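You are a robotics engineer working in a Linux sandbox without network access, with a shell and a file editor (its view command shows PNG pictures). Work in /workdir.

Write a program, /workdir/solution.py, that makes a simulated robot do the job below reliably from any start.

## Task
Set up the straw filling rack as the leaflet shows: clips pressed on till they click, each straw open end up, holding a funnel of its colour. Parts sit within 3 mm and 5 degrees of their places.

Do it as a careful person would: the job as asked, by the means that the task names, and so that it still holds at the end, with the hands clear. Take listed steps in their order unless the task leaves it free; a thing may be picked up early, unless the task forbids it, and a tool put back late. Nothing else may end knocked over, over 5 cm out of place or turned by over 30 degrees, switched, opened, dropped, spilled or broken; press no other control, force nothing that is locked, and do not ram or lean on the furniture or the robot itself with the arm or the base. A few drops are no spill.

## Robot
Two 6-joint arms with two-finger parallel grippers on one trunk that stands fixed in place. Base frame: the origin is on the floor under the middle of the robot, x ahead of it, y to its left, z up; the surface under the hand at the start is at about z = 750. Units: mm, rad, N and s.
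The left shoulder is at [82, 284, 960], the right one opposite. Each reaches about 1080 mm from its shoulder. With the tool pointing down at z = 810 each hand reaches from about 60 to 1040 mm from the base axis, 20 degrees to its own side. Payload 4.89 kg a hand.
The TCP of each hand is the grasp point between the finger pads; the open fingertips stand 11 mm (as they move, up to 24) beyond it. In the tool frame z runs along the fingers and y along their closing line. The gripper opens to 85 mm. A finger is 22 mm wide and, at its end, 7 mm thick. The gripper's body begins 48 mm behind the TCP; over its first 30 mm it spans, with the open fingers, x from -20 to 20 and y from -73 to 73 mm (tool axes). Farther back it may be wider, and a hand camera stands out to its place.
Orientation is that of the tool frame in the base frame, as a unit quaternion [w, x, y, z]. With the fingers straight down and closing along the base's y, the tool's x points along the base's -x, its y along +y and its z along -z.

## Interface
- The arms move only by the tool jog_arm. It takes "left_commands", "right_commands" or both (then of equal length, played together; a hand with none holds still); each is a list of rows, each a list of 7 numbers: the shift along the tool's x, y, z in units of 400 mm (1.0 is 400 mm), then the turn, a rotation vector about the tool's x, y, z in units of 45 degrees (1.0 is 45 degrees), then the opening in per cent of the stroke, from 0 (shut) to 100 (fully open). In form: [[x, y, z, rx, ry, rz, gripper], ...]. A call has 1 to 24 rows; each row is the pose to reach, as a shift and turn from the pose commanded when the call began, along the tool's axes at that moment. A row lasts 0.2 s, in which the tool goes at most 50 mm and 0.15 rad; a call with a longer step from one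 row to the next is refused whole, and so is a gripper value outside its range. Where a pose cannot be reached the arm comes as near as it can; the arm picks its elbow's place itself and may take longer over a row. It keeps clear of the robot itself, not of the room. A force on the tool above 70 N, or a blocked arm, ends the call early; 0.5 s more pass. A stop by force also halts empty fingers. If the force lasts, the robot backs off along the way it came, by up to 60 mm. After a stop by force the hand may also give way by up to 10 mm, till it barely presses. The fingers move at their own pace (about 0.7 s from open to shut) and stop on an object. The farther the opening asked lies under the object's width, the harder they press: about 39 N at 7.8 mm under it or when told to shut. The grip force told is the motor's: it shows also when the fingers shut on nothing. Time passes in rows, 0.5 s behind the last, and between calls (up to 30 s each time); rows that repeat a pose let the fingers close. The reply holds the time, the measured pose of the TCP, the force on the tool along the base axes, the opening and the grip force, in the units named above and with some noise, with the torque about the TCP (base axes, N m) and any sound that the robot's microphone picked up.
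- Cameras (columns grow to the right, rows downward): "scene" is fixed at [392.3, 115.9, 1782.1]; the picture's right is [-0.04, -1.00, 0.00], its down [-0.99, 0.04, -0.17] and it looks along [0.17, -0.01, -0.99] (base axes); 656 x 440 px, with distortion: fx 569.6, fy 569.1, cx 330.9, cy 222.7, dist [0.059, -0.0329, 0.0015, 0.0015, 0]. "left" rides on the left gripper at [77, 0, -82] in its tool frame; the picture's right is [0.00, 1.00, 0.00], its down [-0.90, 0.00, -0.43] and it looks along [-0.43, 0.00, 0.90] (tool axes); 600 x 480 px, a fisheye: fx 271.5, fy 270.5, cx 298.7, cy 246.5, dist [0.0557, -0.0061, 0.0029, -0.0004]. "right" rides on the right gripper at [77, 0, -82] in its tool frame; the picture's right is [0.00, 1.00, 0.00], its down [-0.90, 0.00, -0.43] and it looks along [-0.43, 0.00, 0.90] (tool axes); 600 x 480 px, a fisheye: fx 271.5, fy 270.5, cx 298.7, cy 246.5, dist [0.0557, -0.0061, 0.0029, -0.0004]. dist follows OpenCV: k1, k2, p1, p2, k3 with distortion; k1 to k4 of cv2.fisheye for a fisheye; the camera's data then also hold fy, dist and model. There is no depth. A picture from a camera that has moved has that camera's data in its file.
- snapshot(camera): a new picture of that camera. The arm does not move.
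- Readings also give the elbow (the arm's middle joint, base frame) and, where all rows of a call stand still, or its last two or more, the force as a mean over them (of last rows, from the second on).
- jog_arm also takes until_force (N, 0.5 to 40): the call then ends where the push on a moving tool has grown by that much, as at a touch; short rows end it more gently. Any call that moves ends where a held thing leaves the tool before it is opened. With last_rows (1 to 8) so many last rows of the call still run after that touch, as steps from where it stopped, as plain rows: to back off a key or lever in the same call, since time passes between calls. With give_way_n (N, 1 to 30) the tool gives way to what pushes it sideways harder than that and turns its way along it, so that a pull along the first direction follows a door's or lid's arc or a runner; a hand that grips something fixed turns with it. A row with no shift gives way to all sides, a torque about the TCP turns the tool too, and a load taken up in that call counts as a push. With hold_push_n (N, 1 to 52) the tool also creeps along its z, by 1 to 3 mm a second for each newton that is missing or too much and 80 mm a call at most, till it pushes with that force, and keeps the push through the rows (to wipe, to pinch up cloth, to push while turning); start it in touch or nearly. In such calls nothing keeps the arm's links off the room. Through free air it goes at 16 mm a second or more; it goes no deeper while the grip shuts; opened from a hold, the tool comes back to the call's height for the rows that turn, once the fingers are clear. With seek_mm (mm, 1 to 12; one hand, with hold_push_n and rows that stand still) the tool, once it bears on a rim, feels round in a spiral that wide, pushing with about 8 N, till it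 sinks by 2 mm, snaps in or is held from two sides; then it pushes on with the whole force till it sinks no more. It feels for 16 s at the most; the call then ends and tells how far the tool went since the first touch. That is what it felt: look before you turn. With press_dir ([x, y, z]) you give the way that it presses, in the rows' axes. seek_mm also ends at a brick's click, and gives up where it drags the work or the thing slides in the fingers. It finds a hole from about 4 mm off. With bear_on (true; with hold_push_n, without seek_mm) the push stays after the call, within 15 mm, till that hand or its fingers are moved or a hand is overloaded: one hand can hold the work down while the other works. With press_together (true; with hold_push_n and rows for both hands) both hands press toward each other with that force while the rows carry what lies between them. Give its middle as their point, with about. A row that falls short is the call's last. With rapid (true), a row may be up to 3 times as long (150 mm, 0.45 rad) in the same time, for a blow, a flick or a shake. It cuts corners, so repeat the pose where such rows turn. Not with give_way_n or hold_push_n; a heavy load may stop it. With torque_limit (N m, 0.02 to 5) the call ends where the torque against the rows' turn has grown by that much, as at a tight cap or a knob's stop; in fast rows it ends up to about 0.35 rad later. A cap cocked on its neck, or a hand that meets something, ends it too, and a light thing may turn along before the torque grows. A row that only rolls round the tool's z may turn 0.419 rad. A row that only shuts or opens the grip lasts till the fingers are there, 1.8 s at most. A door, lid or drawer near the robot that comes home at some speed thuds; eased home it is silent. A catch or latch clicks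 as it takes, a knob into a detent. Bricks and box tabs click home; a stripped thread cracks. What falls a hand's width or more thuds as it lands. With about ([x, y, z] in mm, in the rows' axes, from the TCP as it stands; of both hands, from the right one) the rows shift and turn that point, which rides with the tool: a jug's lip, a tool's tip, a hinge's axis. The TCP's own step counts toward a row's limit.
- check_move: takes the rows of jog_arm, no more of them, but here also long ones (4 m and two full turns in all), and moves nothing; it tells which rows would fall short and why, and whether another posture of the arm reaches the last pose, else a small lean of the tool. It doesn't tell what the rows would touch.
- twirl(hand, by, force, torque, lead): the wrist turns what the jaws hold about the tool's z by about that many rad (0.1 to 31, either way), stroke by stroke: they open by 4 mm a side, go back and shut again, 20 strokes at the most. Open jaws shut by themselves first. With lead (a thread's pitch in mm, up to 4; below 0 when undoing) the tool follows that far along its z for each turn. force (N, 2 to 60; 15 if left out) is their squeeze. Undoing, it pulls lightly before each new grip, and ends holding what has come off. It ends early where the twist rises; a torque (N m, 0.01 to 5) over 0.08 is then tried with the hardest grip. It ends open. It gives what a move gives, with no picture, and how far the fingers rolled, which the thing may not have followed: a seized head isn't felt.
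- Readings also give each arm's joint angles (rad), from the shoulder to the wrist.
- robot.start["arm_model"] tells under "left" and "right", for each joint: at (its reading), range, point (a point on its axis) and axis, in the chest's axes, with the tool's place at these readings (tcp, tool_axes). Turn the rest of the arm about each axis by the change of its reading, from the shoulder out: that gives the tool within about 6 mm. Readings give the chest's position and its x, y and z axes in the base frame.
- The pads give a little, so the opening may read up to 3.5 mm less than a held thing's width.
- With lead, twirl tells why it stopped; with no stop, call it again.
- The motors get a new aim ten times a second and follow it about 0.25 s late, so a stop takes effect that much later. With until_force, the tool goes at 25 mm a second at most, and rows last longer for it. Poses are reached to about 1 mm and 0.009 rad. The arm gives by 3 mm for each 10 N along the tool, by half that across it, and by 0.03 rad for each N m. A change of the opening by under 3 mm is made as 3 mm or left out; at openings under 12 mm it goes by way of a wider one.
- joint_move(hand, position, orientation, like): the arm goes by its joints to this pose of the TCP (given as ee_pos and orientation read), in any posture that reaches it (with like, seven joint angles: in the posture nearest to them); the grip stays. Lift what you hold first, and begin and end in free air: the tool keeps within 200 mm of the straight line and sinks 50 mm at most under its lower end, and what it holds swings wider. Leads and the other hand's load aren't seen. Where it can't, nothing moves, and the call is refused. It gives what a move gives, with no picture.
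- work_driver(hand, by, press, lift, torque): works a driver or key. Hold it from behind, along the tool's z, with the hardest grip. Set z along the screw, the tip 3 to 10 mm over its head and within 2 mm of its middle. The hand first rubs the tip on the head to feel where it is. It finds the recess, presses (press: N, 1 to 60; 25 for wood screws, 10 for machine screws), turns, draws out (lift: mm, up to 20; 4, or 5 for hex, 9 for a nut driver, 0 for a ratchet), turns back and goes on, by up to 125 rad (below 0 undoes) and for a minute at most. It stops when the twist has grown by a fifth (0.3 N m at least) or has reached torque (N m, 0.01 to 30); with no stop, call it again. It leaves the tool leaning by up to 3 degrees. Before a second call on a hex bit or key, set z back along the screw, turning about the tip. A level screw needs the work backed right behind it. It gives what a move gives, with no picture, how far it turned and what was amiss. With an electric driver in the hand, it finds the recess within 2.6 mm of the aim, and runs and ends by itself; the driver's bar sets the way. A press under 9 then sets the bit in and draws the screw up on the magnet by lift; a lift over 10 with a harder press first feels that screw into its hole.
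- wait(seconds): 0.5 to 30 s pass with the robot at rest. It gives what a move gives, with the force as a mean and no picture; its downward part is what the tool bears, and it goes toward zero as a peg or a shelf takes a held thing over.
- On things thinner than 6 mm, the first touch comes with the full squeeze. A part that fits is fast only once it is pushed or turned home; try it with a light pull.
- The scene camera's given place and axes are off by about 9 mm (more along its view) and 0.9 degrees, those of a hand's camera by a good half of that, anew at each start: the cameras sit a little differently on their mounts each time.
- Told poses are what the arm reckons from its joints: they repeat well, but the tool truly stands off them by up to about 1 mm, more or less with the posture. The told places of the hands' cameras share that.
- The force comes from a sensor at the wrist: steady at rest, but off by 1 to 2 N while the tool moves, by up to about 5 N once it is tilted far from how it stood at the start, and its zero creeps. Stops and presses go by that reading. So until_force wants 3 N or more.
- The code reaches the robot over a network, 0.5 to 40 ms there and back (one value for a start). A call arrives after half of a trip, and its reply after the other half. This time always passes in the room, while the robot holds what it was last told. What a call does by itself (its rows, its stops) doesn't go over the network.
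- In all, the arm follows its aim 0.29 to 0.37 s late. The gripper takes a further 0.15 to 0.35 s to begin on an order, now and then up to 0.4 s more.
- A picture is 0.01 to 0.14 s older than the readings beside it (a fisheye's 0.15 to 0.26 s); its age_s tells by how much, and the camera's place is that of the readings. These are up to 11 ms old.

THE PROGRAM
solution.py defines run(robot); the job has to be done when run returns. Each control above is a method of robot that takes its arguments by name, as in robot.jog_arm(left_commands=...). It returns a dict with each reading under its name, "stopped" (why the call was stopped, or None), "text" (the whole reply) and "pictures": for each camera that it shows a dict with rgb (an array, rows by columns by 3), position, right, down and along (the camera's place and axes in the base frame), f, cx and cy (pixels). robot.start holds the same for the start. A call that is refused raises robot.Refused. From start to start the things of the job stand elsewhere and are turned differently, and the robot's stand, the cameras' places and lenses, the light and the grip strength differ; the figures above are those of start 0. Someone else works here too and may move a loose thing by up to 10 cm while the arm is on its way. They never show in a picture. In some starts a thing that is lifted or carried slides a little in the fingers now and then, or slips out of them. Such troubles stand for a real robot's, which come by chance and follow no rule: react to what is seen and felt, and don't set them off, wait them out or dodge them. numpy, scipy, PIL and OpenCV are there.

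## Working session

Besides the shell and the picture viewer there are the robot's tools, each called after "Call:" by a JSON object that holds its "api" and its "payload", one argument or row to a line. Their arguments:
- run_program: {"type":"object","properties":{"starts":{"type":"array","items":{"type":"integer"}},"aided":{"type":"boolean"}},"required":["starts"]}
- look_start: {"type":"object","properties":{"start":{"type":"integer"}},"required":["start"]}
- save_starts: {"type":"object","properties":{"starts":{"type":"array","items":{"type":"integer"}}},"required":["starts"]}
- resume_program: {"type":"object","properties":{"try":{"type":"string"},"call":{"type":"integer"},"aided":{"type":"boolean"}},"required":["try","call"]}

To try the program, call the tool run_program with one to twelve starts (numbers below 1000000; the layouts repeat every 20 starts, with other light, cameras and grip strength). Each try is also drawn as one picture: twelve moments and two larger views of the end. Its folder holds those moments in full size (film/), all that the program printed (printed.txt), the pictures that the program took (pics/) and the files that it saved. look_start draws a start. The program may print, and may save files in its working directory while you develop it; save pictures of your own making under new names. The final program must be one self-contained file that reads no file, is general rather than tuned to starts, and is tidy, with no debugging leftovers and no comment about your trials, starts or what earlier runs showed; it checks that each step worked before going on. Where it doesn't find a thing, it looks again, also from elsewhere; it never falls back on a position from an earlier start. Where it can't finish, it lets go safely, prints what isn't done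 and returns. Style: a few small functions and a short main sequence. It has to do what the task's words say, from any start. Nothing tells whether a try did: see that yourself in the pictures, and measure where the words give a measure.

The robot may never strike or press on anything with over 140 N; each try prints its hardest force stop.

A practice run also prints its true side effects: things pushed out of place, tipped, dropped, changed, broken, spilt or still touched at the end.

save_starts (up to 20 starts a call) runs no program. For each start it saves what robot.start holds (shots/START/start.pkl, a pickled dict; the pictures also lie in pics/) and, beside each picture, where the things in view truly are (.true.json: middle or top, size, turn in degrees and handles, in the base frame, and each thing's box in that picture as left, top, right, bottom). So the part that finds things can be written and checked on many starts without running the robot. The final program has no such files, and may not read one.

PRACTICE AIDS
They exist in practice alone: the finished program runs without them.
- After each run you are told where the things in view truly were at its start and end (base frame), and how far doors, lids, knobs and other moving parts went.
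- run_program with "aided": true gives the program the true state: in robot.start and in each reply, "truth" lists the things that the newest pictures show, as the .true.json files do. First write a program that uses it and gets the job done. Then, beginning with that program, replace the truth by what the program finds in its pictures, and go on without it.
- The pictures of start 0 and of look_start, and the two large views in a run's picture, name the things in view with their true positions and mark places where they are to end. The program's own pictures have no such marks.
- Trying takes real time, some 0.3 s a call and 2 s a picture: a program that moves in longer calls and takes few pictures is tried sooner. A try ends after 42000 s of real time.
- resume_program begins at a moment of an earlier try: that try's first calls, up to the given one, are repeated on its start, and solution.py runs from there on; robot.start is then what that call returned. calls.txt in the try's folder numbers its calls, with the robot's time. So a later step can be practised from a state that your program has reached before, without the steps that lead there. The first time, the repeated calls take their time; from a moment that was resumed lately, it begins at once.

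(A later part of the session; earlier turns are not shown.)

```bash
cd /workdir && cat src/c_arm.py src/d_bench.py
```

```text
# ---------------------------------------------------------------- the arms

class Mishap(Exception):
    """A step did not work out."""


def hand_pose(position, yaw=0.0, pointing=-UP):
    return shift(*position) @ swing(-UP, pointing) @ turn(z=yaw) @ turn(y=180)


def nudged(pose, move, twist):
    """pose, shifted and turned on the spot along the base axes."""
    return frame(turn(*twist)[:3, :3] @ pose[:3, :3], pose[:3, 3] + move)


class Posture:
    """How an arm stands to give the tool this pose."""

    UPPER_ARM, FOREARM, SIDE_STEP, KNUCKLE, HAND, ROLL = 425.0, 392.0, 134.0, 100.0, 242.0, 160.0

    def __init__(self, arm, pose):
        wrist = apply(pose, -self.HAND * Z)
        x, y, _ = wrist - arm.shoulder
        heading = np.arctan2(y, x) + arm.sign * np.arcsin(min(1, self.SIDE_STEP / np.hypot(x, y)))
        across = np.array([-np.sin(heading), np.cos(heading), 0])
        ahead = unit(np.cross(pose[:3, 2], across))
        knuckle = wrist - self.KNUCKLE * ahead
        end = knuckle + arm.sign * self.SIDE_STEP * across
        line, span = unit(end - arm.shoulder), norm(end - arm.shoulder)
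        along = min(self.UPPER_ARM, (span ** 2 + self.UPPER_ARM ** 2 - self.FOREARM ** 2) / (2 * span))
        elbow = arm.shoulder + along * line + np.sqrt(self.UPPER_ARM ** 2 - along ** 2) * np.cross(line, across)
        self.joints = np.r_[np.linspace(end, elbow, 6), [wrist, knuckle, (knuckle + end) / 2]]
        self.spare = self.UPPER_ARM + self.FOREARM - 10 - span
        self.roll = np.degrees(np.arctan2(ahead @ pose[:3, 1], -ahead @ pose[:3, 0]))
        self.folded = span < 175
        cramped = (x < 200 or norm(self.joints[:, :2], axis=1).min() < 200
                   or norm(self.joints[:, :2] - (82, -284 * arm.sign), axis=1).min() < 260)
        extent = (np.r_[self.joints, apply(pose, [(55, 0, -100)])] @ np.c_[X, Y, -Y]).max(0)          # with the camera
        self.in_reach = self.spare > 0 and not self.folded and not cramped and min(arm.walls - extent) > 65
        self.possible = self.in_reach and abs(self.roll) < self.ROLL and -0.95 < arm.sign * across @ pose[:3, 2] < 0.72


class Arm:
    """One arm, with its camera and the part that it holds."""

    def __init__(self, robot, side):
        self.robot, self.side, self.sign = robot, side, 1 if side == "left" else -1
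        self.shoulder = np.array([60.0, 420.0 * self.sign, 960.0])
        self.home = hand_pose((360, 430 * self.sign, 1160))
        self.camera, self.walls = Camera(), np.full(3, np.inf)
        self.held = self.hold = self.gripped = None
        self.read(robot.start)
        self.aim, self.asked = self.pose, FULLY_OPEN

    @property
    def is_out(self):
        return norm(self.pose - self.home) > 5

    def read(self, reply):
        w, *xyz = reply[f"{self.side}_orientation"]
        self.pose = frame(Rotation.from_quat([*xyz, w]).as_matrix(), reply[f"{self.side}_ee_pos"])
        self.opening, self.squeeze = reply[f"{self.side}_grip_width"], reply[f"{self.side}_gripper_force"]
        self.force, self.text = np.array(reply[f"{self.side}_ft_force"]), reply.get("text", "")
        if self.held:
            self.held.pose = self.pose @ self.hold

    def follow(self, poses, **how):
        """Plays the poses as rows; tells why it stopped early, if it did."""
        for first in range(0, len(poses), 20):
            batch = poses[first:first + 20]
            rows = [np.r_[step[:3, 3] / 400, rotvec(step) / 45, 100 * self.asked / FULLY_OPEN].tolist()
                    for step in inv(self.aim) @ np.array(batch)]
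            try:
                reply = self.robot.jog_arm(**{f"{self.side}_commands": rows}, **how)
            except self.robot.Refused as refusal:
                raise Mishap(f"a move of the {self.side} arm was refused: {refusal}") from refusal
            self.read(reply)
            self.aim = self.pose if reply["stopped"] else batch[-1]
            if self.held and (self.squeeze < 4 or self.opening < self.asked + 0.2 or "left the tool" in self.text):
                lost, self.held = self.held, None
                raise Mishap(f"the {lost} slipped out of the fingers")
            if reply["stopped"]:
                return reply["stopped"]
        move, twist = self.miss()
        self.aim = nudged(self.aim, move - np.clip(move, -0.6, 0.6), twist - np.clip(twist, -0.35, 0.35))
        return None

    def miss(self):
        """How far the tool stands off its aim: a shift and a turn."""
        return self.pose[:3, 3] - self.aim[:3, 3], rotvec(self.pose @ inv(self.aim))

    def line(self, start, end, step=45.0):
        """Poses from start to end, with the wrist rolling evenly between them."""
        def spaced(count):
            poses = [(hand_pose(p[:3], 0, p[3:6]), p[6]) for p in np.linspace(*ends, count + 1)]
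            return [pose @ turn(z=roll - Posture(self, pose).roll) for pose, roll in poses]

        ends = [np.r_[pose[:3, 3], pose[:3, 2], Posture(self, pose).roll] for pose in (start, end)]
        rough = spaced(10)
        length = 10 * max(max(norm(d[:3, 3]), 5.8 * norm(rotvec(d))) for d in inv(rough[:-1]) @ rough[1:])
        return spaced(int(length / step) + 1)[1:]

    def within_reach(self, pose):
        """pose, drawn toward the middle of the arm's range as far as is needed."""
        way = unit((620, 300 * self.sign) - apply(pose, -Posture.HAND * Z)[:2])
        near = (shift(*distance * way) @ pose for distance in range(0, 400, 3))
        pose = next((p for p in near if Posture(self, p).in_reach), pose)
        roll = Posture(self, pose).roll
        return pose @ turn(z=np.clip(roll, -Posture.ROLL, Posture.ROLL) - roll)

    def move(self, *corners, step=45.0):
        """Goes through free air, in straight lines, and comes to rest; goes back if it falls short."""
        poses = [pose for a, b in zip((self.aim, *corners), corners) for pose in self.line(a, b, step) + [b]]
        if self.follow(poses + poses[-1:]):
            raise Mishap(f"the {self.side} arm was stopped on its way")
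        if norm(self.pose[:3, 3] - poses[-1][:3, 3]) > 6:
            self.aim = poses[-1]
            self.follow(poses[::-1] + poses[:1] * 2)
            raise Mishap(f"the {self.side} arm fell short of its aim")

    def creep(self, poses, force=4.0):
        """Follows the poses till the hand touches something; tells whether it did."""
        return self.follow(poses + poses[-1:], until_force=force) is not None

    def settle(self, target, points):
        """Comes to target anew till these points of the tool's frame stand right over their places."""
        for attempt in range(30):
            detour = shift(z=5) @ target @ small_move(RANDOM.choice([-1, 1], 6) * RANDOM.uniform(0.7, 1.3, 6)
                                                      * [2.2, 2.2, 0, 1.2, 1.2, 1.2])
            self.follow([detour] * 2 + [target] * 3)
            error = (apply(self.pose, points) - apply(target, points))[:, :2]
            if norm(error, axis=1).max() < 0.25 + 0.012 * attempt:
                return
            self.aim = nudged(self.aim, *0.2 * np.array(self.miss()))

    def set_opening(self, width):
        self.asked = float(np.clip(width, 0, FULLY_OPEN))
        self.follow([self.aim] * 5)

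    def look(self):
        picture = self.robot.snapshot(camera=self.side)["pictures"][self.side]
        return View(picture, self.camera, self.pose, self.opening)

    def body(self):
        """Points on the gripper and on what it holds, in the tool's frame."""
        points = gripper_points(round(self.opening))
        return np.r_[points, apply(self.hold, self.held.shape.edges[:, 0])] if self.held else points


# ---------------------------------------------------------------- the workbench

@dataclass(frozen=True)
class Step:
    """One part of the leaflet, with its place along the base and over the base's foot."""
    shape: Shape
    colour: str
    x: float
    z: float

    def __str__(self):
        return f"{self.colour} {self.shape.name}"


ROW = list(zip(("red", "red", "yellow", "yellow", "green", "green"), WELLS))
LEAFLET = [Step(BAR, "blue", 0, 22), *[Step(UPRIGHT, "white", x, 6) for x in POSTS],
           Step(PLATE, "white", 0, 112), *[Step(CLIP, "blue", x, 120) for x in POSTS],
           *[Step(STRAW, colour, x, 26) for colour, x in ROW], *[Step(FUNNEL, colour, x, 158.3) for colour, x in ROW]]

OVERVIEWS = ((460, 60, 1050, 0), (790, 60, 1060, 0), (820, 300, 1060, -70), (780, 330, 1060, 30),
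             (620, 370, 1050, 0), (600, 220, 1050, 80), (460, 300, 1040, -50))
ALL_ROUND = ((-130, 15, 320), (-45, -10, 360), (30, 25, 310), (100, 0, 320))


class Bench:
    """The table with what is known to be on it, and the arms over it."""

    def __init__(self, robot):
        self.arms = [Arm(robot, "left"), Arm(robot, "right")]
        self.base, self.mounted, self.loose = None, {}, []
        self.clutter, self.spots, self.sought = np.zeros((1, 3)), None, None

    @property
    def rack(self):
        return [self.base, *self.mounted.values()] if self.base else []

    @property
    def parts(self):
        return self.rack + self.loose

    def at(self, shape, x=0):
        return next(part for step, part in self.mounted.items() if step.shape is shape and step.x == x)

    def on_rack(self, part):
        return (abs(apply(inv(self.base.pose) @ part.pose, part.shape.skin)[:, :2]) < (150, 30)).all(1).any()

    def free_spots(self, part):
        """Four points of the table that lie apart, with room around them and in easy reach."""
        points = self.obstacles(part).data
        room = cKDTree(points[points[:, 2] > TABLE + 8, :2]).query(self.spots[:, :2])[0]
        remote = np.maximum(0, abs(self.spots[:, :2] - (670, 0)) - (100, 400)).sum(1)
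        tight = room < norm(part.shape.corners - part.shape.middle, axis=1).max()
        return self.spots[spread(self.spots, np.minimum(room, 200) - 0.7 * remote - 500 * tight, 4, apart=260)]

    # -- getting about

    def arm_for(self, point):
        """The arm to work over point: the one that is out already, unless the other reaches it much better."""
        over = hand_pose(point + 90 * UP)
        return max(self.arms, key=lambda arm: min(Posture(arm, over).spare, 60) + 30 * arm.is_out)

    def way_out(self, part):
        """The shifts that take part out of its holder, from under the guide plate, or just up."""
        across, height = apply(inv(self.base.pose) @ part.pose, part.shape.corners).T[1:]
        if self.on_rack(part) and height.max() < 100 and any(p.shape is PLATE for p in self.rack):
            side = np.sign(across.mean())
            return [12 * UP, 12 * UP + side * (45 - (side * across).min()) * self.base.pose[:3, 1]]
        return [max(40, part.shape.travel + 10) * part.pose[:3, 2] if part.stands else 40 * UP]

    def obstacles(self, without):
        return cKDTree(np.concatenate([self.clutter] + [apply(p.pose, p.shape.skin) for p in self.parts if p is not without]))

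    def travel(self, arm, target):
        """Takes the hand up, over to target and down, no higher than things are in the way."""
        for other in self.arms:
            if other is not arm and target is not arm.home and other.is_out:
                self.travel(other, other.home)
        obstacles, body = self.obstacles(arm.held), arm.body()
        for height in np.arange(min(arm.aim[2, 3], target[2, 3]), 1260, 15):
            first, last = (arm.within_reach(shift(z=max(0, height - end[2, 3])) @ end) for end in (arm.aim, target))
            corners = [first, *(arm.within_reach(p) for p in arm.line(first, last) if not Posture(arm, p).in_reach), last]
            way = [first] + [pose for a, b in zip(corners, corners[1:]) for pose in arm.line(a, b, step=22)]
            if all(is_free(arm, pose, body, obstacles) and not Posture(arm, pose).folded for pose in way):
                return arm.move(*corners, target)
        raise Mishap("there is no free way for the hand")

    def look_from(self, arm, pose):
        """A view from pose, or from as far above it as is safe."""
        obstacles, body, pose = self.obstacles(arm.held), arm.body(), arm.within_reach(pose)
        while not is_free(arm, pose, body, obstacles):
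            pose = arm.within_reach(shift(z=10) @ pose)
        self.travel(arm, pose)
        return arm.look().without(arm.held)

    def study(self, arm, tool, points, aside=55):
        """Views of each point from both sides, with the hand turned like tool."""
        distance = max(20, apply(tool, 0 * Z)[2] - apply(tool, arm.body())[:, 2].min()) + 65
        return [self.look_from(arm, frame(tool[:3, :3], point) @ shift(-20, side, -distance))
                for point in points for side in (-aside, aside)]

    # -- taking stock

    def overview(self, jitter):
        views = []
        for arm in sorted(self.arms, key=lambda a: not a.is_out):
            if arm.asked < FULLY_OPEN:
                self.travel(arm, arm.home)
                arm.set_opening(FULLY_OPEN)
            for place in OVERVIEWS:
                x, y, z, yaw = place + jitter * RANDOM.uniform([-60, -40, 0, -50], [0, 30 + place[1] / 4, 40, 50])
                views.append(self.look_from(arm, hand_pose((x, arm.sign * y, z), arm.sign * yaw)))
        return views

    def all_round(self, arm, point):
        """Views of a point of the table from all sides."""
        return [self.look_from(arm, hand_pose(point, arm.sign * yaw) @ turn(y=lean) @ shift(0.43 * far - 77, 0, 70 - 0.9 * far))
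                for yaw, lean, far in ALL_ROUND]

    def calibrate(self):
        """Finds the base and, on its edges, how the cameras sit; gives the views taken."""
        for attempt in range(3):
            views = self.overview(jitter=attempt > 0)
            survey = Survey(views)
            self.note_room(survey)
            for _, guess in survey.guesses(BASE, survey.presence("white"), np.eye(4), 1):
                middle = apply(guess, BASE.middle) * [1, 1, 0] + TABLE * UP
                for arm in sorted(self.arms, key=lambda a: not a.is_out):
                    views += self.all_round(arm, middle)
                base = Part(BASE, "white", level(middle, guess[:3, 0] * -np.sign(guess[1, 0])))
                shares = [fit(base, [v for v in views if v.camera is arm.camera], (10, 10, 1, 0.1, 0.1, 5),
                              reaches=(14, 8, 4, 2.5, 1.5), camera=arm.camera) for arm in self.arms]
                if min(shares) > 0.8:
                    self.base = self.sought = base
                    return [View(v.lens, v.camera, v.tool, v.opening) for v in views]
            for arm in self.arms:
                arm.camera = Camera()
        raise Mishap("the base was not found")

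    def take_stock(self, views):
        """Finds the rack, the loose parts and whatever else stands about."""
        survey = Survey(views)
        if not self.track_base(survey.nearest(self.base.middle)):
            for base in survey.find(BASE, "white", 1):
                if base.stands and abs(base.pose[2, 3] - TABLE) < 4:
                    self.carry_rack(min((base.pose @ spin for spin in BASE.spins), key=lambda p: norm(p - self.base.pose)))
        self.loose = []
        largest_first = sorted(LEAFLET, key=lambda step: -len(step.shape.skin))
        for (shape, colour), count in Counter((s.shape, s.colour) for s in largest_first).items():
            count -= sum(p.shape is shape and p.colour == colour for p in self.parts)
            self.loose += survey.find(shape, colour, count, self.parts) if count else []
        self.note_room(survey)

    def note_room(self, survey):
        self.clutter, self.spots = survey.clutter(self.parts), survey.spots()
        for arm in self.arms:
            arm.walls = survey.walls()

    def carry_rack(self, pose):
        """Notes a new pose of the base, which takes along what stands on it."""
        change = level(pose[:3, 3], pose[:3, 0]) @ inv(self.base.pose)
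        for part in self.rack:
            part.pose = change @ part.pose

    def track_base(self, views):
        """Measures the base anew; tells whether it is still about where it was."""
        base = Part(BASE, "white", self.base.pose)
        found = fit(base, views, (3, 3, 1, 0.01, 0.01, 2), self.rack[1:], reaches=(8, 4, 2.5, 1.5)) > 0.65
        if found:
            self.carry_rack(base.pose)
        return found

    def seat(self, step):
        """The pose in which step's part sits on the rack as it stands, and the parts that bear it."""
        place, along = apply(self.base.pose, (step.x, 0, step.z)), self.base.pose[:3, 0]
        if step.shape is PLATE:
            posts = [self.at(UPRIGHT, x) for x in POSTS]
            middle = (posts[0].top + posts[1].top) / 2
            return level(np.r_[middle[:2], place[2]], posts[1].top - posts[0].top), posts
        if step.shape is STRAW:
            guides = [self.at(BAR), self.at(PLATE)]
            well, hole = (p.top + p.pose[:3, 0] * np.sign(p.pose[:3, 0] @ along) * step.x for p in guides)
            foot = well + (hole - well) * (place - well)[2] / (hole - well)[2]
            return shift(*foot) @ swing(UP, hole - well) @ level(0 * Z, along), guides[1:]
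        if step.shape in (CLIP, FUNNEL):
            post = self.at(UPRIGHT if step.shape is CLIP else STRAW, step.x)
            return level(np.r_[post.top[:2], place[2]], along), [post]
        return level(place, along), []


def clearance(arm, pose, body, obstacles):
    """The gap between obstacles and the arm with this body at pose; 30 at the most."""
    joints = Posture(arm, pose).joints
    return min(30, obstacles.query(apply(pose, body), distance_upper_bound=30)[0].min(),
               obstacles.query(joints, distance_upper_bound=100)[0].min() - 68, joints[:, 2].min() - 68 - TABLE)


def is_free(arm, pose, body, obstacles):
    return apply(pose, body)[:, 2].min() > TABLE + 55 and clearance(arm, pose, body, obstacles) > 20
```

```bash
cd /workdir && cat src/dev.py; cat lg.py sm.py
```

```text
# ================= development instrumentation =================
import pickle as _pk, time as _tm, traceback as _tb, sys as _sys
np.set_printoptions(precision=2, suppress=True, linewidth=200)
_L = open("log.txt", "w"); _V = []; _S = []; _F = []; _N = [0]; _T0 = _tm.time(); _B = []; _TR = [None]
def log(*a): print(f"[{_N[0]} {_tm.time()-_T0:.0f}s]", *a, file=_L, flush=True)
def desc(p): return f"{p.colour} {p.shape.name} {p.middle.round(2)} yaw {np.degrees(np.arctan2(p.pose[1,0],p.pose[0,0])):.2f} tilt {angle(p.pose[:3,2],UP):.2f}"
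def six(T): return np.r_[T[:3,3], rotvec(T)]
_DROP = {}
_ARMED = [None]; _STEP = [None]; _DROPPED = set(); _FAILED = set(); _RNG = None
class _Robot:
    def __init__(s, r): s.r = r; s.start = r.start; s.Refused = r.Refused
    def __getattr__(s, n):
        def call(**k):
            _N[0] += 1
            key = next((a for a in k if "commands" in a), None); drop = _ARMED[0] is not None and key and len(k) == 1
            if drop:
                i = int(_ARMED[0] * (len(k[key]) - 1)); _ARMED[0] = None
                k[key] = k[key][:i] + [row[:6] + [min(100, row[6] + 22)] for row in (k[key][i:] + k[key][-1:] * 3)[:3]]
            r = getattr(s.r, n)(**k)
            if drop: r = {**r, "stopped": "injected", "text": r["text"] + "\nINJECTED left the tool"}
            if r.get("truth"): _TR[0] = r["truth"]
            if n != "snapshot":
                side = "left" if "left_commands" in k else "right"
                extra = [l for l in r["text"].split("\n") if not l.startswith(("left", "right", "time", "chest")) and l.strip()]
                if len(k) > 1 or r["stopped"] or extra: log("  jog", side, {a: b for a, b in k.items() if "commands" not in a and a != "press_dir"}, "t", r["time"], r[side+"_ee_pos"], "F", r[side+"_ft_force"], "M", r[side+"_torque"], "w", r[side+"_grip_width"], r[side+"_gripper_force"], " / ".join(extra)[:330])
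            return r
        return call
_look = Arm.look
def look(self):
    v = _look(self); v.lens["n"] = len(_V); _V.append(dict(pic={**v.lens, "rgb": cv2.imencode(".png", v.lens["rgb"])[1]}, side=self.side, tool=v.tool, w=v.opening, call=_N[0], truth=_TR[0], held=self.held and (self.held.shape.name, self.held.colour, self.held.pose))); return v
Arm.look = look
_fit = fit

_measure = measure
def measure(part, views, others): return fit(part, views, None, others, _f=lambda p, v, s, o: _measure(p, v, o))
_mh = measure_hold
def measure_hold(arm, doubt=0):
    g = arm.gripped; r = _mh(arm, doubt)
    if g is not arm.gripped: log("SLID", arm.held, six(shift(z=-15) @ arm.gripped @ inv(g) @ shift(z=15)))
    return r
def fit(part, views, slack, others=(), *a, _f=_fit, **k):
    fr = _sys._getframe(1 if _f is _fit else 2); who = fr.f_code.co_name; before = part.pose
    r = _f(part, views, slack, others, *a, **k); part.share = r
    if who == "measure_mounted" and part is not fr.f_locals["trials"][0]:
        if r > fr.f_locals["trials"][0].share: log("RAISED", f"{r:.2f}", desc(part))
    elif who not in ("find", "matches", "<lambda>", "measure", "slid"):
        if who == "measure_hold": who += f"_{crosswise_share(part, views[0]) * 100:.0f}"
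        piv = k.get("pivot"); piv = shift(*apply(before, part.shape.middle)) if piv is None else piv
        log(f" fit#{len(_F)}", who, [v.lens["n"] for v in views], f"{r:.2f}", desc(part), "d", six(inv(piv) @ part.pose @ inv(before) @ piv))
        _F.append(dict(shape=part.shape.name, colour=part.colour, before=before, pose=part.pose, views=[v.lens["n"] for v in views], slack=slack, k={a: b for a, b in k.items() if a != "camera"}, others=[(o.shape.name, o.colour, o.pose) for o in others if o is not part], who=who))
    return r
def _wrap(name, after):
    f = globals()[name]
    def g(*a, **k):
        r = f(*a, **k); after(r, *a); return r
    globals()[name] = g
_pick = pick
def pick(b, part, p):
    log("PLAN", f"{p.arm.side} {desc(part)} cost {p.cost:.2f} w {p.width} tip {apply(p.grip, Z*fingertip(p.width)).round()} lean {np.degrees(np.arctan2(p.grip[2,0], -p.grip[2,2])):.0f} tilts {[round(angle((q@p.grip)[:3,2],-UP)) for q in (p.start,p.goal)]}")
    _pick(b, part, p)
    if _DROP and _RNG.random() < _DROP.get(part.shape.name, 0) and _STEP[0] not in _DROPPED:
        _DROPPED.add(_STEP[0]); _ARMED[0] = _RNG.uniform(0.1, 1)
_wrap("mark_contrast", lambda r, p, *a: log("MARK", p, f"tilt {angle(p.pose[:3,2],UP):.0f}", round(float(r), 2)))
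_fetch = fetch; _PUSHED = []
def fetch(b, step, whim):
    for p in b.loose:
        if "push" in _DROP and not _PUSHED and p.shape is FUNNEL is step.shape and not p.stands:
            _PUSHED.append(1); push_clear(b, p); raise Mishap("PUSHED " + desc(p))
    return _fetch(b, step, whim)
_complete = complete
def complete(b, step):
    _STEP[0] = step
    if _DROP and step.shape is FUNNEL and not any(s.shape is STRAW and s.x == step.x for s in b.mounted) or step in _FAILED: return True
    if _complete(b, step): return True
    log("MISHAP GIVEUP"); _FAILED.add(step); free_hands(b, step); return bool(_DROP) and step.shape in (CLIP, STRAW, FUNNEL)
_wrap("slide_in", lambda h, arm, *a: log("SLIDE left", round(h, 2)))
_wrap("misplacement", lambda r, b, s, p: log("PLACED", s, s.x, np.round(r, 2), six(inv(b.base.pose @ shift(s.x, 0, s.z)) @ p.pose)[:3]))
_stock = Bench.take_stock
def take_stock(self, views):
    _stock(self, views)
    _S.append(dict(views=[v.lens["n"] for v in views], rack=[(p.shape.name, p.colour, p.pose) for p in self.rack], steps=[LEAFLET.index(s) for s in self.mounted], loose=[(p.shape.name, p.colour, p.pose) for p in self.loose], clutter=self.clutter.astype(np.float16), spots=self.spots, call=_N[0]))
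    for p in self.loose: log("STOCK", desc(p), round(getattr(p, "share", 0), 2))
Bench.take_stock = take_stock
_binit = Bench.__init__
def binit(self, r): _binit(self, r); _B.append(self)
Bench.__init__ = binit
_minit = Mishap.__init__
def minit(self, *a): _minit(self, *a); log("MISHAP", *a)
Mishap.__init__ = minit
_run = run
def run(robot):
    global _RNG
    _RNG = np.random.default_rng(int(abs(sum(robot.start["left_ee_pos"])) * 10))
    try: _run(_Robot(robot))
    except Exception: log(_tb.format_exc()); print(_tb.format_exc().splitlines()[-1])
    import resource; log("END", resource.getrusage(resource.RUSAGE_SELF).ru_maxrss // 1000, "MB")
    for i in range(0, len(_V), 60): _pk.dump(_V[i:i + 60], open(f"views{i:04d}.pkl", "wb"))
    _pk.dump(dict(V=[], F=_F, S=_S, cams={a.side: (a.camera.error, a.camera.wood) for a in _B[0].arms}, clutter=_B[0].clutter.astype(np.float32)), open("dev.pkl", "wb"))
import sys,re,glob
d=sorted(glob.glob(f'runs/{int(sys.argv[1].split("_")[0]):03d}_start{sys.argv[1].split("_")[1] if "_" in sys.argv[1] else "*"}'))
a,b=(list(map(int,sys.argv[2].split('-')))+[10**9])[:2] if len(sys.argv)>2 else (0,10**9)
pat=sys.argv[3] if len(sys.argv)>3 else '.'
for dd in d:
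  if len(d)>1: print('==',dd)
  for l in open(dd+'/log.txt'):
    m=re.match(r'\[(\d+) \d+s\]',l)
    if not m or not a<=int(m[1])<=b or not re.search(pat,l): continue
    l=re.sub(r'(left|right) joints allow.*?\]( / )?','',l.strip())
    if re.search(r'jog \w+ \{\} .* w [\d.]+ [\d.]+ *$',l): continue
    l=re.sub(r'stopped in row (\d+) \(\w+ hand\): the force on the tool changed by as much as was asked.*?(/|$)',r'TOUCH\1 ',l)
    l=re.sub(r' M \[.*?\]','',l); l=re.sub(r' t [\d.]+','',l); l=re.sub(r' \d+s\]',']',l,count=1)
    l=l.replace("'until_force': ",'u').replace('white ','').replace('measure_','').replace(', ',',').replace('jog left','L').replace('jog right','R')
    print(re.sub(r' +',' ',l).replace('[ ','[')[:330])
# one line per try: hops / worst placement / low shares / mishaps
import sys,glob,re
for d in sorted(glob.glob(f'runs/{int(sys.argv[1]):03d}_start*')):
    out=[];n=0;low=[]
    for l in open(d+'/log.txt'):
        c=l.split()[0][1:]
        if 'SLIDE' in l: n+=1
        m=re.search(r'PLACED \w+ (?:well |guide )?(\w+) \S+ \[ *([\d.]+) +([\d.]+)',l)
        if m: out.append(f"{m[1][0].upper()}{float(m[2]):.1f}/{float(m[3]):.0f}"+(f"x{n}" if n>1 else '')); n=0
        if 'SLID ' in l: out.append('{'+c+re.sub(' +',' ',l.split('SLID')[1].strip())+'}')
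        if 'MISHAP' in l: out.append(f"<{c}:{l.split('MISHAP')[1].strip()[:60]}>")
        m=re.search(r'fit#(\d+) (\w+) \[.*?\] ([\d.]+) \w+ (?:well |guide )?(\w+)',l)
        if m and float(m[3])<float(sys.argv[2] if len(sys.argv)>2 else .45): low.append(f"#{m[1]}{m[2].replace('measure_','')[:5]}-{m[4]}{m[3][1:]}")
    print(d[5:],' '.join(out),'\n   LOW',' '.join(low))
```

Call:
{"api": "run_program", "payload": {
  "starts": [60,58,83,64,67],
  "aided": true
}}

```text
start 60: the program ran to its end; ended at 4537 s after 1871 calls; force stops 0; side effects: none; picture: runs/024_start60/film.png
truly, at the start (base frame, mm): filling rack base middle [550.0, 127.0, 767.0], turned -88.0 degrees; well bar middle [644.0, 106.0, 773.0], turned -87.0 degrees; guide plate middle [735.0, 97.0, 768.0], turned -83.0 degrees; white upright middle [697.0, 368.0, 820.0], turned -127.0 degrees; white upright middle [667.0, 328.0, 820.0], turned -127.0 degrees; red straw middle [539.0, 357.0, 832.0], turned -90.0 degrees; red funnel middle [425.0, 122.0, 772.0], turned -91.0 degrees; red straw middle [494.0, 397.0, 832.0], turned -90.0 degrees; red funnel middle [668.0, -103.0, 772.0], turned -171.0 degrees; yellow straw middle [495.0, 317.0, 832.0], turned -90.0 degrees; yellow funnel middle [831.0, -201.0, 772.0], turned -17.0 degrees; yellow straw middle [538.0, 397.0, 832.0], turned -90.0 degrees; yellow funnel middle [739.0, -105.0, 772.0], turned -55.0 degrees; green straw middle [495.0, 357.0, 832.0], turned -90.0 degrees; green funnel middle [711.0, -170.0, 772.0], turned 50.0 degrees; green straw middle [539.0, 317.0, 832.0], turned -90.0 degrees
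truly, at the end (base frame, mm): filling rack base middle [550.0, 127.0, 767.0], turned -88.0 degrees; well bar middle [550.0, 127.0, 781.0], turned -88.0 degrees; guide plate middle [550.0, 127.0, 866.0], turned -88.0 degrees; white upright middle [553.0, -5.0, 819.0], turned 92.0 degrees; white upright middle [546.0, 259.0, 819.0], turned 92.0 degrees; red straw middle [548.0, 184.0, 851.0], turned 129.0 degrees; red funnel middle [548.0, 185.0, 930.0], turned 68.0 degrees; red straw middle [547.0, 223.0, 851.0], turned 88.0 degrees; red funnel middle [547.0, 223.0, 930.0], turned 155.0 degrees; yellow straw middle [549.0, 146.0, 851.0], turned 145.0 degrees; yellow funnel middle [549.0, 145.0, 930.0], turned 67.0 degrees; yellow straw middle [551.0, 108.0, 851.0], turned -84.0 degrees; yellow funnel middle [550.0, 108.0, 930.0], turned 161.0 degrees; green straw middle [552.0, 70.0, 851.0], turned -88.0 degrees; green funnel middle [553.0, 32.0, 930.0], turned 160.0 degrees; green straw middle [552.0, 32.0, 851.0], turned 121.0 degrees
the white guide plate had to be pushed into the open
the white guide plate slipped out of the fingers
the red straw slipped out of the fingers
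the red straw had to be laid down for a better grip
the yellow straw slipped out of the fingers
the yellow straw does not go into its place
the right arm fell short of its aim
the left arm fell short of its aim
the right arm fell short of its aim
the right arm fell short of its aim
the yellow straw slipped out of the fingers
the yellow funnel slipped out of the fingers
the yellow funnel slipped out of the fingers
the yellow funnel had to be laid down for a better grip
the green funnel slipped out of the fingers
The rack is set up.

start 58: the program ran to its end; ended at 6225 s after 2284 calls; force stops 0; side effects: none; picture: runs/024_start58/film.png
truly, at the start (base frame, mm): filling rack base middle [625.0, -3.0, 767.0], turned -91.0 degrees; well bar middle [778.0, -32.0, 773.0], turned -91.0 degrees; guide plate middle [834.0, 48.0, 768.0], turned -89.0 degrees; white upright middle [780.0, 295.0, 820.0], turned -75.0 degrees; white upright middle [792.0, 247.0, 820.0], turned -75.0 degrees; red straw middle [538.0, 299.0, 832.0], turned -118.0 degrees; red funnel middle [564.0, -264.0, 772.0], turned -169.0 degrees; red straw middle [518.0, 355.0, 832.0], turned -118.0 degrees; red funnel middle [517.0, -134.0, 772.0], turned 108.0 degrees; yellow straw middle [480.0, 285.0, 832.0], turned -118.0 degrees; yellow funnel middle [802.0, -234.0, 772.0], turned -2.0 degrees; yellow straw middle [557.0, 335.0, 832.0], turned -118.0 degrees; yellow funnel middle [624.0, -414.0, 772.0], turned -92.0 degrees; green straw middle [499.0, 320.0, 832.0], turned -118.0 degrees; green funnel middle [741.0, -190.0, 772.0], turned 104.0 degrees; green straw middle [519.0, 264.0, 832.0], turned -118.0 degrees
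truly, at the end (base frame, mm): filling rack base middle [625.0, -3.0, 767.0], turned -91.0 degrees; well bar middle [625.0, -3.0, 781.0], turned -91.0 degrees; guide plate middle [626.0, -3.0, 866.0], turned -91.0 degrees; white upright middle [623.0, -135.0, 819.0], turned -91.0 degrees; white upright middle [628.0, 129.0, 819.0], turned -91.0 degrees; red straw middle [627.0, 91.0, 851.0], turned 131.0 degrees; red funnel middle [627.0, 54.0, 930.0], turned -83.0 degrees; red straw middle [627.0, 54.0, 851.0], turned 160.0 degrees; red funnel middle [627.0, 91.0, 930.0], turned 94.0 degrees; yellow straw middle [626.0, 15.0, 851.0], turned 148.0 degrees; yellow funnel middle [880.0, 113.0, 761.0], turned 180.0 degrees; yellow straw middle [573.0, -72.0, 756.0], turned -1.0 degrees; yellow funnel middle [626.0, 15.0, 930.0], turned 6.0 degrees; green straw middle [624.0, -98.0, 851.0], turned 71.0 degrees; green funnel middle [624.0, -97.0, 930.0], turned 156.0 degrees; green straw middle [625.0, -60.0, 851.0], turned -142.0 degrees
the white upright slipped out of the fingers
the white upright slipped out of the fingers
the white upright had to be laid down for a better grip
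the blue clip slipped out of the fingers
the red straw slipped out of the fingers
the yellow straw slipped out of the fingers
the yellow straw had to be pushed into the open
the right arm fell short of its aim
the yellow straw had to be pushed into the open
the yellow straw had to be pushed into the open
the fingers cannot get at the yellow straw
the yellow straw had to be pushed into the open
the fingers cannot get at the yellow straw
the yellow straw had to be pushed into the open
the yellow straw had to be pushed into the open
the yellow straw had to be pushed into the open
the yellow straw had to be pushed into the open
the yellow straw had to be pushed into the open
the yellow straw had to be pushed into the open
the yellow straw had to be pushed into the open
the yellow straw had to be pushed into the open
the green straw slipped out of the fingers
the yellow funnel slipped out of the fingers
Not in place: yellow straw, yellow funnel

start 83: the program ran to its end; ended at 3241 s after 1398 calls; force stops 0; side effects: none; picture: runs/024_start83/film.png
truly, at the start (base frame, mm): filling rack base middle [616.0, -29.0, 767.0], turned -91.0 degrees; well bar middle [715.0, -17.0, 773.0], turned -88.0 degrees; guide plate middle [793.0, -15.0, 768.0], turned -88.0 degrees; white upright middle [772.0, 275.0, 820.0], turned -115.0 degrees; white upright middle [751.0, 230.0, 820.0], turned -115.0 degrees; red straw middle [624.0, 236.0, 832.0], turned -56.0 degrees; red funnel middle [753.0, -282.0, 772.0], turned 37.0 degrees; red straw middle [566.0, 244.0, 832.0], turned -56.0 degrees; red funnel middle [737.0, -413.0, 772.0], turned -134.0 degrees; yellow straw middle [611.0, 178.0, 832.0], turned -56.0 degrees; yellow funnel middle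 [773.0, -209.0, 772.0], turned 73.0 degrees; yellow straw middle [602.0, 269.0, 832.0], turned -56.0 degrees; yellow funnel middle [686.0, -312.0, 772.0], turned -157.0 degrees; green straw middle [588.0, 211.0, 832.0], turned -56.0 degrees; green funnel middle [500.0, -251.0, 772.0], turned 138.0 degrees; green straw middle [647.0, 203.0, 832.0], turned -56.0 degrees
truly, at the end (base frame, mm): filling rack base middle [616.0, -29.0, 767.0], turned -91.0 degrees; well bar middle [616.0, -29.0, 781.0], turned -91.0 degrees; guide plate middle [616.0, -29.0, 866.0], turned -91.0 degrees; white upright middle [614.0, -161.0, 819.0], turned -91.0 degrees; white upright middle [618.0, 103.0, 819.0], turned -91.0 degrees; red straw middle [617.0, 28.0, 851.0], turned -161.0 degrees; red funnel middle [617.0, 66.0, 930.0], turned 141.0 degrees; red straw middle [617.0, 66.0, 851.0], turned -168.0 degrees; red funnel middle [617.0, 28.0, 930.0], turned -69.0 degrees; yellow straw middle [616.0, -48.0, 851.0], turned 161.0 degrees; yellow funnel middle [616.0, -10.0, 930.0], turned 141.0 degrees; yellow straw middle [616.0, -10.0, 851.0], turned 169.0 degrees; yellow funnel middle [616.0, -48.0, 930.0], turned 156.0 degrees; green straw middle [615.0, -123.0, 851.0], turned -2.0 degrees; green funnel middle [614.0, -123.0, 930.0], turned 113.0 degrees; green straw middle [615.0, -86.0, 851.0], turned -149.0 degrees
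the white upright slipped out of the fingers
the white upright is not where it was
the white upright had to be laid down for a better grip
the blue clip slipped out of the fingers
the blue clip slipped out of the fingers
the fingers met something on the way to the blue clip
the red funnel slipped out of the fingers
the yellow funnel slipped out of the fingers
The rack is set up.

start 64: the program ran to its end; ended at 3224 s after 1427 calls; force stops 0; side effects: none; picture: runs/024_start64/film.png
truly, at the start (base frame, mm): filling rack base middle [549.0, 202.0, 767.0], turned -89.0 degrees; well bar middle [661.0, 181.0, 773.0], turned -90.0 degrees; guide plate middle [739.0, 181.0, 768.0], turned -90.0 degrees; white upright middle [700.0, 436.0, 820.0], turned -66.0 degrees; white upright middle [720.0, 390.0, 820.0], turned -66.0 degrees; red straw middle [501.0, 435.0, 832.0], turned -107.0 degrees; red funnel middle [349.0, 99.0, 772.0], turned -35.0 degrees; red straw middle [471.0, 487.0, 832.0], turned -107.0 degrees; red funnel middle [818.0, -151.0, 772.0], turned 90.0 degrees; yellow straw middle [447.0, 410.0, 832.0], turned -107.0 degrees; yellow funnel middle [673.0, -179.0, 772.0], turned -144.0 degrees; yellow straw middle [513.0, 473.0, 832.0], turned -107.0 degrees; yellow funnel middle [695.0, -17.0, 772.0], turned 19.0 degrees; green straw middle [459.0, 449.0, 832.0], turned -107.0 degrees; green funnel middle [346.0, -26.0, 772.0], turned 43.0 degrees; green straw middle [489.0, 397.0, 832.0], turned -107.0 degrees
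truly, at the end (base frame, mm): filling rack base middle [549.0, 202.0, 767.0], turned -89.0 degrees; well bar middle [549.0, 201.0, 781.0], turned -89.0 degrees; guide plate middle [549.0, 201.0, 866.0], turned -89.0 degrees; white upright middle [552.0, 70.0, 819.0], turned 91.0 degrees; white upright middle [547.0, 333.0, 819.0], turned 91.0 degrees; red straw middle [548.0, 257.0, 851.0], turned 109.0 degrees; red funnel middle [548.0, 296.0, 930.0], turned 40.0 degrees; red straw middle [548.0, 297.0, 851.0], turned 77.0 degrees; red funnel middle [548.0, 257.0, 930.0], turned 166.0 degrees; yellow straw middle [550.0, 183.0, 851.0], turned 88.0 degrees; yellow funnel middle [550.0, 182.0, 930.0], turned -67.0 degrees; yellow straw middle [549.0, 220.0, 851.0], turned 150.0 degrees; yellow funnel middle [549.0, 219.0, 930.0], turned -53.0 degrees; green straw middle [551.0, 106.0, 851.0], turned 98.0 degrees; green funnel middle [550.0, 143.0, 930.0], turned -9.0 degrees; green straw middle [550.0, 144.0, 851.0], turned 169.0 degrees
the white upright slipped out of the fingers
the white upright does not go into its place
the red straw slipped out of the fingers
the green straw slipped out of the fingers
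the green straw slipped out of the fingers
the green straw had to be laid down for a better grip
the green funnel slipped out of the fingers
The rack is set up.

start 67: the program ran to its end; ended at 2793 s after 1227 calls; force stops 0; side effects: none; picture: runs/024_start67/film.png
truly, at the start (base frame, mm): filling rack base middle [595.0, 146.0, 767.0], turned -116.0 degrees; well bar middle [750.0, 148.0, 773.0], turned -96.0 degrees; guide plate middle [827.0, 139.0, 768.0], turned -96.0 degrees; white upright middle [798.0, 426.0, 820.0], turned -99.0 degrees; white upright middle [790.0, 376.0, 820.0], turned -99.0 degrees; red straw middle [619.0, 419.0, 832.0], turned -122.0 degrees; red funnel middle [742.0, -13.0, 772.0], turned -15.0 degrees; red straw middle [603.0, 476.0, 832.0], turned -122.0 degrees; red funnel middle [642.0, -215.0, 772.0], turned 27.0 degrees; yellow straw middle [560.0, 409.0, 832.0], turned -122.0 degrees; yellow funnel middle [826.0, -211.0, 772.0], turned 79.0 degrees; yellow straw middle [640.0, 453.0, 832.0], turned -122.0 degrees; yellow funnel middle [740.0, -86.0, 772.0], turned -30.0 degrees; green straw middle [582.0, 443.0, 832.0], turned -122.0 degrees; green funnel middle [831.0, -103.0, 772.0], turned 32.0 degrees; green straw middle [598.0, 385.0, 832.0], turned -122.0 degrees
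truly, at the end (base frame, mm): filling rack base middle [595.0, 146.0, 767.0], turned -116.0 degrees; well bar middle [595.0, 146.0, 781.0], turned -116.0 degrees; guide plate middle [596.0, 146.0, 866.0], turned 64.0 degrees; white upright middle [653.0, 264.0, 819.0], turned -116.0 degrees; white upright middle [537.0, 27.0, 819.0], turned -116.0 degrees; red straw middle [620.0, 197.0, 851.0], turned -136.0 degrees; red funnel middle [637.0, 231.0, 930.0], turned 25.0 degrees; red straw middle [637.0, 232.0, 851.0], turned -80.0 degrees; red funnel middle [620.0, 197.0, 930.0], turned 13.0 degrees; yellow straw middle [586.0, 129.0, 851.0], turned -42.0 degrees; yellow funnel middle [604.0, 163.0, 930.0], turned 133.0 degrees; yellow straw middle [604.0, 163.0, 851.0], turned -110.0 degrees; yellow funnel middle [586.0, 129.0, 930.0], turned -139.0 degrees; green straw middle [570.0, 95.0, 851.0], turned -94.0 degrees; green funnel middle [553.0, 61.0, 930.0], turned 77.0 degrees; green straw middle [553.0, 61.0, 851.0], turned -145.0 degrees
the white upright slipped out of the fingers
the white upright slipped out of the fingers
the white upright had to be laid down for a better grip
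the white guide plate slipped out of the fingers
the fingers missed the red funnel
the yellow funnel slipped out of the fingers
the yellow funnel had to be laid down for a better grip
The rack is set up.
```

```bash
cd /workdir && python3 sm.py 24 .3 | cut -c1-1800; python3 lg.py 24_58 0-9999 'STOCK yellow straw|MISHAP|PLAN.*yellow straw' | cut -c1-170 | tail -70
```

```text
024_start58 B0.4/0 <137:the white upright slipped out of the fingers> U0.0/0 U0.1/0 <235:the white upright slipped out of the fingers> U0.0/0 <306:the white upright had to be laid down for a better grip> U0.0/0 U0.5/0 P0.8/0 <461:the blue clip slipped out of the fingers> C0.5/0 C1.0/0 C0.6/0 <638:the red straw slipped out of the fingers> S0.2/0 S0.8/0 S0.8/0 <794:the yellow straw slipped out of the fingers> S0.5/0 S0.4/0 <901:the yellow straw had to be pushed into the open> S0.5/0 <968:the right arm fell short of its aim> S0.4/0 <1036:the yellow straw had to be pushed into the open> S0.3/0 <1110:the yellow straw had to be pushed into the open> S0.3/0 <1172:the fingers cannot get at the yellow straw> S0.2/0 <1243:the yellow straw had to be pushed into the open> S0.3/0 <1308:the fingers cannot get at the yellow straw> S0.1/0 <1377:the yellow straw had to be pushed into the open> S0.3/0 <1448:the yellow straw had to be pushed into the open> S0.4/0 <1517:the yellow straw had to be pushed into the open> S0.4/0 <1589:the yellow straw had to be pushed into the open> S0.2/0 <1660:the yellow straw had to be pushed into the open> S0.3/0 <1730:the yellow straw had to be pushed into the open> S0.2/0 <1803:the yellow straw had to be pushed into the open> S0.5/0 <1874:the yellow straw had to be pushed into the open> <1874:GIVEUP> S0.9/0 <1927:the green straw slipped out of the fingers> S1.2/1 S1.3/0 F0.9/0 F0.5/1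 <2112:the yellow funnel slipped out of the fingers> F0.6/0 F1.2/1 F1.4/1 F1.0/0 F1.0/0 F0.5/0 F1.2/1 F1.2/0 F1.1/0 
   LOW #20mount-upright.06 #36mount-upright.06 #43mount-upright.07 #75mount-clip.00 #109mount-straw.00 #140mount-straw.00 #156mount-straw.00 #162mount-straw.01 #168mount-straw.00 #174mount-straw.01 #180mount-straw.00 #186mount-straw.01 #192mount-straw.00 #198mount-straw.01 #204mount-straw.00 #210mount-straw.01 #216mount-straw.00 #222mount-straw.01 #228mount-straw.00 #234mount-straw.00 #256mount-straw.00 #297mount-funnel.04 #323hold_-funnel.27
024_start60 B0.2/0 U0.2/0 U0.3/0 <181:the white guide plate had to be pushed into the open> P0.2/0 <256:the white guide plate slipped out of the fingers> P0.8/0 P0.8/0 C1.3/0 C0.7/1x3 S0.5/0 <495:the red straw slipped out of the fingers> S0.2/0 <581:the red straw had to be laid down for a better grip> S0.2/0 S0.4/0 <698:the yellow straw slipped out of the fingers> S0.5/1 S0.3/0 <975:the yellow straw does not go into its place> <1020:the right arm fell short of its aim> <1064:the left arm fell short of its aim> <1100:the right arm fell short of its aim> <1142:the right arm fell short of its aim> S0.4/0x18 <1220:the yellow straw slipped out of the fingers> S0.2/0 S0.7/0 S0.7/0 S0.9/0 F1.5/1 F0.7/0 <1463:the yellow funnel slipped out of the fingers> F0.5/0 F1.3/1 <1561:the yellow funnel slipped out of the fingers> F0.4/0 <1630:the yellow funnel had to be laid down for a better grip> F1.0/0 F0.8/1 <1726:the green funnel slipped out of the fingers> F0.6/0 F0.7/1 F0.4/1 F0.8/0 F0.3/1 F1.0/0 F0.5/1 F0.9/0 F0.3/1 
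   LOW #33mount-plate.15 #96mount-straw.08 #105mount-straw.00 #126mount-straw.00 #166mount-straw.00 #175mount-straw.00 #223hold_-funnel.29 #236mount-funnel.03 #255mount-funnel.17 #262mount-funnel.18 #281mount-funnel.04
024_start64 B0.6/0 <126:the white upright slipped out of the fingers> U0.0/0 U0.5/0 {244white upright [ 4.21 0.34 -2.87 -0.12 -0.49 0.15]} <365:the white upright does not go into its place> U0.0/0x18 U0.6/0 P0.4/0 C0.7/0 C0.6/0 <622:the red straw slipped out of the fingers> S0.5/0 S1.3/0 S0.4/0 S0.9/0 S0.6/0 <821:the green straw slipped out of the fingers> S0.6/1 S0.8/0 <928:the green straw slipped out of the fingers> S1.1/1 <1015:the green straw had to be laid down for a better grip> S1.1/1 S1.0/0 F0.7/0 F1.1/1 F1.7/2 F0.8/1 F1.1/0 <1310:the green funnel slipped out of the fingers> F0.9/0 F0.9/1 F0.6/0 F1.2/0 F1.6/1 F0.8/1 F1.4/1 F1.5/1 
   LOW #20mount-upright.02 #36hold_-upright.22 #37hold_-upright.28 #38hold_-upright.23 #40hold_-upright.29 #41hold_-upright.21 #42hold_-upright.24 #44hold_-upright.19 #45hold_-upright.28 #46hold_-upright.25 #48hold_-upright.26 #50hold_-upright.26 #54mount-upright.08 #107mount-straw.00 #157mount-straw.00 #177mount-straw.00 #186mount-straw.00 #257mount-funnel.22
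024_start67 B0.6/0 <122:the white upright slipped out of the fingers> U0.0/0 U0.5/0 <220:the white upright slipped out of the fingers> U0.0/0 <290:the white upright had to be laid down for a better grip> U0.0/0 U0.4/0 <398:the white guide plate slipped out of the fingers> P0.2/0 P0.1/0 C0.5/0 C0.6/0 S1.1/0 S0.9/0 S0.9/0 S0.9/0 S1.1/0 S1.0/0 F1.2/1 <857:the fingers missed the red funnel> F1.0/0 F1.1/0 <961:the yellow funnel slipped out of the fingers> F1.2/0 <1031:the yellow funnel had to be laid down for a better grip> F1.7/0 F0.9/1 F1.3/0 F0.6/1 F1.0/1 F1.1/0 F1.2/1 F0.9/2 F1.4/1 F1.1/0 F1.4/0 
   LOW #20mount-upright.11 #35mount-upright.21 #42mount-upright.19 #62mount-plate.12 #177mount-funnel.11 #196mount-funnel.11 #203mount-funnel.12
024_start83 B0.4/0 <131:the white upright slipped out of the fingers> U0.0/0 U0.9/0 <222:the white upright is not where it was> U0.0/0 <289:the white upright had to be laid down for a better grip> U0.0/0 U0.8/0 P0.4/0 <455:the blue clip slipped out of the fingers> C0.4/0 <541:the blue clip slipped out of the fingers> C0.8/0 C0.8/0 <675:the fingers met something on the way to the blue clip> C0.3/0 C0.5/0 S0.8/0 S1.0/0 S1.1/0 S1.0/0 S0.6/1 S0.2/0 F0.5/0 <1055:the red funnel slipped out of the fingers> F1.4/0 F0.9/0x6 <1197:the yellow funnel slipped out of the fingers> F0.8/0 F0.7/0 F1.3/0 F0.9/1 F0.8/1 F0.2/0 F0.8/1 F0.8/1 F1.2/1 F0.9/1 F0.8/1 
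   LOW #20mount-upright.05 #29pick-upright.05 #32mount-upright.09 #39mount-upright.08 #71mount-clip.00 #83mount-clip.00 #105mount-clip.00 #196mount-funnel.05 #220mount-funnel.04
[51] STOCK yellow straw [480.07 284.39 837.09] yaw -34.02 tilt 0.03 0.86
[51] STOCK yellow straw [556.73 334.31 836.85] yaw -154.22 tilt 0.06 0.9
[137] MISHAP the upright slipped out of the fingers
[184] STOCK yellow straw [556.64 334.52 836.76] yaw -41.60 tilt 0.06 0.9
[184] STOCK yellow straw [480.2 284.25 836.9 ] yaw 3.29 tilt 0.04 0.76
[235] MISHAP the upright slipped out of the fingers
[282] STOCK yellow straw [480.18 284.08 837.53] yaw -87.73 tilt 0.03 0.86
[282] STOCK yellow straw [556.85 334.39 837.04] yaw -121.67 tilt 0.02 0.87
[306] MISHAP the upright had to be laid down for a better grip
[351] STOCK yellow straw [480.24 283.99 837.41] yaw -57.20 tilt 0.03 0.93
[351] STOCK yellow straw [556.79 334.11 837.01] yaw -65.88 tilt 0.05 0.88
[461] MISHAP the blue clip slipped out of the fingers
[507] STOCK yellow straw [480.26 284.28 837.46] yaw 56.56 tilt 0.02 0.88
[507] STOCK yellow straw [556.82 334.18 837.34] yaw -86.99 tilt 0.03 0.86
[638] MISHAP the red straw slipped out of the fingers
[684] STOCK yellow straw [556.75 334.22 836.72] yaw 130.83 tilt 0.04 0.92
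[684] STOCK yellow straw [480.34 284.2 836.93] yaw -143.19 tilt 0.07 0.83
[781] PLAN left yellow straw [556.75 334.22 836.72] yaw 130.83 tilt 0.04 cost 0.19 w 12 tip [0. 0. 123.] lean 0 tilts [0,1]
[794] MISHAP the yellow straw slipped out of the fingers
[840] STOCK yellow straw [480.14 284.13 837.18] yaw -174.40 tilt 0.04 0.87
[840] STOCK yellow straw [564.83 -36.09 757.1 ] yaw 152.70 tilt 89.78 0.57
[851] PLAN left yellow straw [480.14 284.13 837.18] yaw -174.40 tilt 0.04 cost 0.45 w 12 tip [0. 0. 123.] lean 0 tilts [0,0]
[901] MISHAP the yellow straw had to be pushed into the open
[946] STOCK yellow straw [563.47 -38.12 757.19] yaw -104.55 tilt 90.06 0.58
[968] MISHAP the right arm fell short of its aim
[1010] STOCK yellow straw [562.64 -38.68 758. ] yaw 92.17 tilt 90.45 0.68
[1036] MISHAP the yellow straw had to be pushed into the open
[1083] STOCK yellow straw [571.42 -57.55 757.85] yaw -14.75 tilt 90.09 0.65
[1110] MISHAP the yellow straw had to be pushed into the open
[1152] STOCK yellow straw [571.05 -57.73 758.07] yaw -156.53 tilt 89.58 0.66
[1172] MISHAP the fingers cannot get at the yellow straw
[1216] STOCK yellow straw [571.38 -58.1 757.05] yaw 136.62 tilt 89.02 0.71
[1243] MISHAP the yellow straw had to be pushed into the open
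[1288] STOCK yellow straw [571.06 -57.7 757.05] yaw -174.34 tilt 89.72 0.75
[1308] MISHAP the fingers cannot get at the yellow straw
[1350] STOCK yellow straw [571.24 -58.01 757.38] yaw 123.98 tilt 90.42 0.68
[1377] MISHAP the yellow straw had to be pushed into the open
[1421] STOCK yellow straw [572.98 -70.75 757.55] yaw 102.20 tilt 88.85 0.67
[1448] MISHAP the yellow straw had to be pushed into the open
[1490] STOCK yellow straw [573.01 -70.87 756.86] yaw 135.37 tilt 91.22 0.79
[1517] MISHAP the yellow straw had to be pushed into the open
[1563] STOCK yellow straw [572.83 -69.94 757.53] yaw -138.18 tilt 91.02 0.78
[1589] MISHAP the yellow straw had to be pushed into the open
[1633] STOCK yellow straw [572.78 -71.46 756.89] yaw 125.88 tilt 91.17 0.63
[1660] MISHAP the yellow straw had to be pushed into the open
[1703] STOCK yellow straw [572.61 -71.25 757.7 ] yaw 88.47 tilt 90.47 0.7
[1730] MISHAP the yellow straw had to be pushed into the open
[1776] STOCK yellow straw [572.85 -70.97 756.4 ] yaw 83.63 tilt 91.57 0.68
[1803] MISHAP the yellow straw had to be pushed into the open
[1847] STOCK yellow straw [572.93 -71.02 758.47] yaw -8.28 tilt 90.04 0.81
[1874] MISHAP the yellow straw had to be pushed into the open
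[1874] MISHAP GIVEUP
[1927] MISHAP the green straw slipped out of the fingers
[1976] STOCK yellow straw [573.16 -75.35 757.13] yaw -104.56 tilt 90.95 0.62
[2112] MISHAP the yellow funnel slipped out of the fingers
[2159] STOCK yellow straw [572.88 -75.92 757.78] yaw -177.25 tilt 89.93 0.71
```

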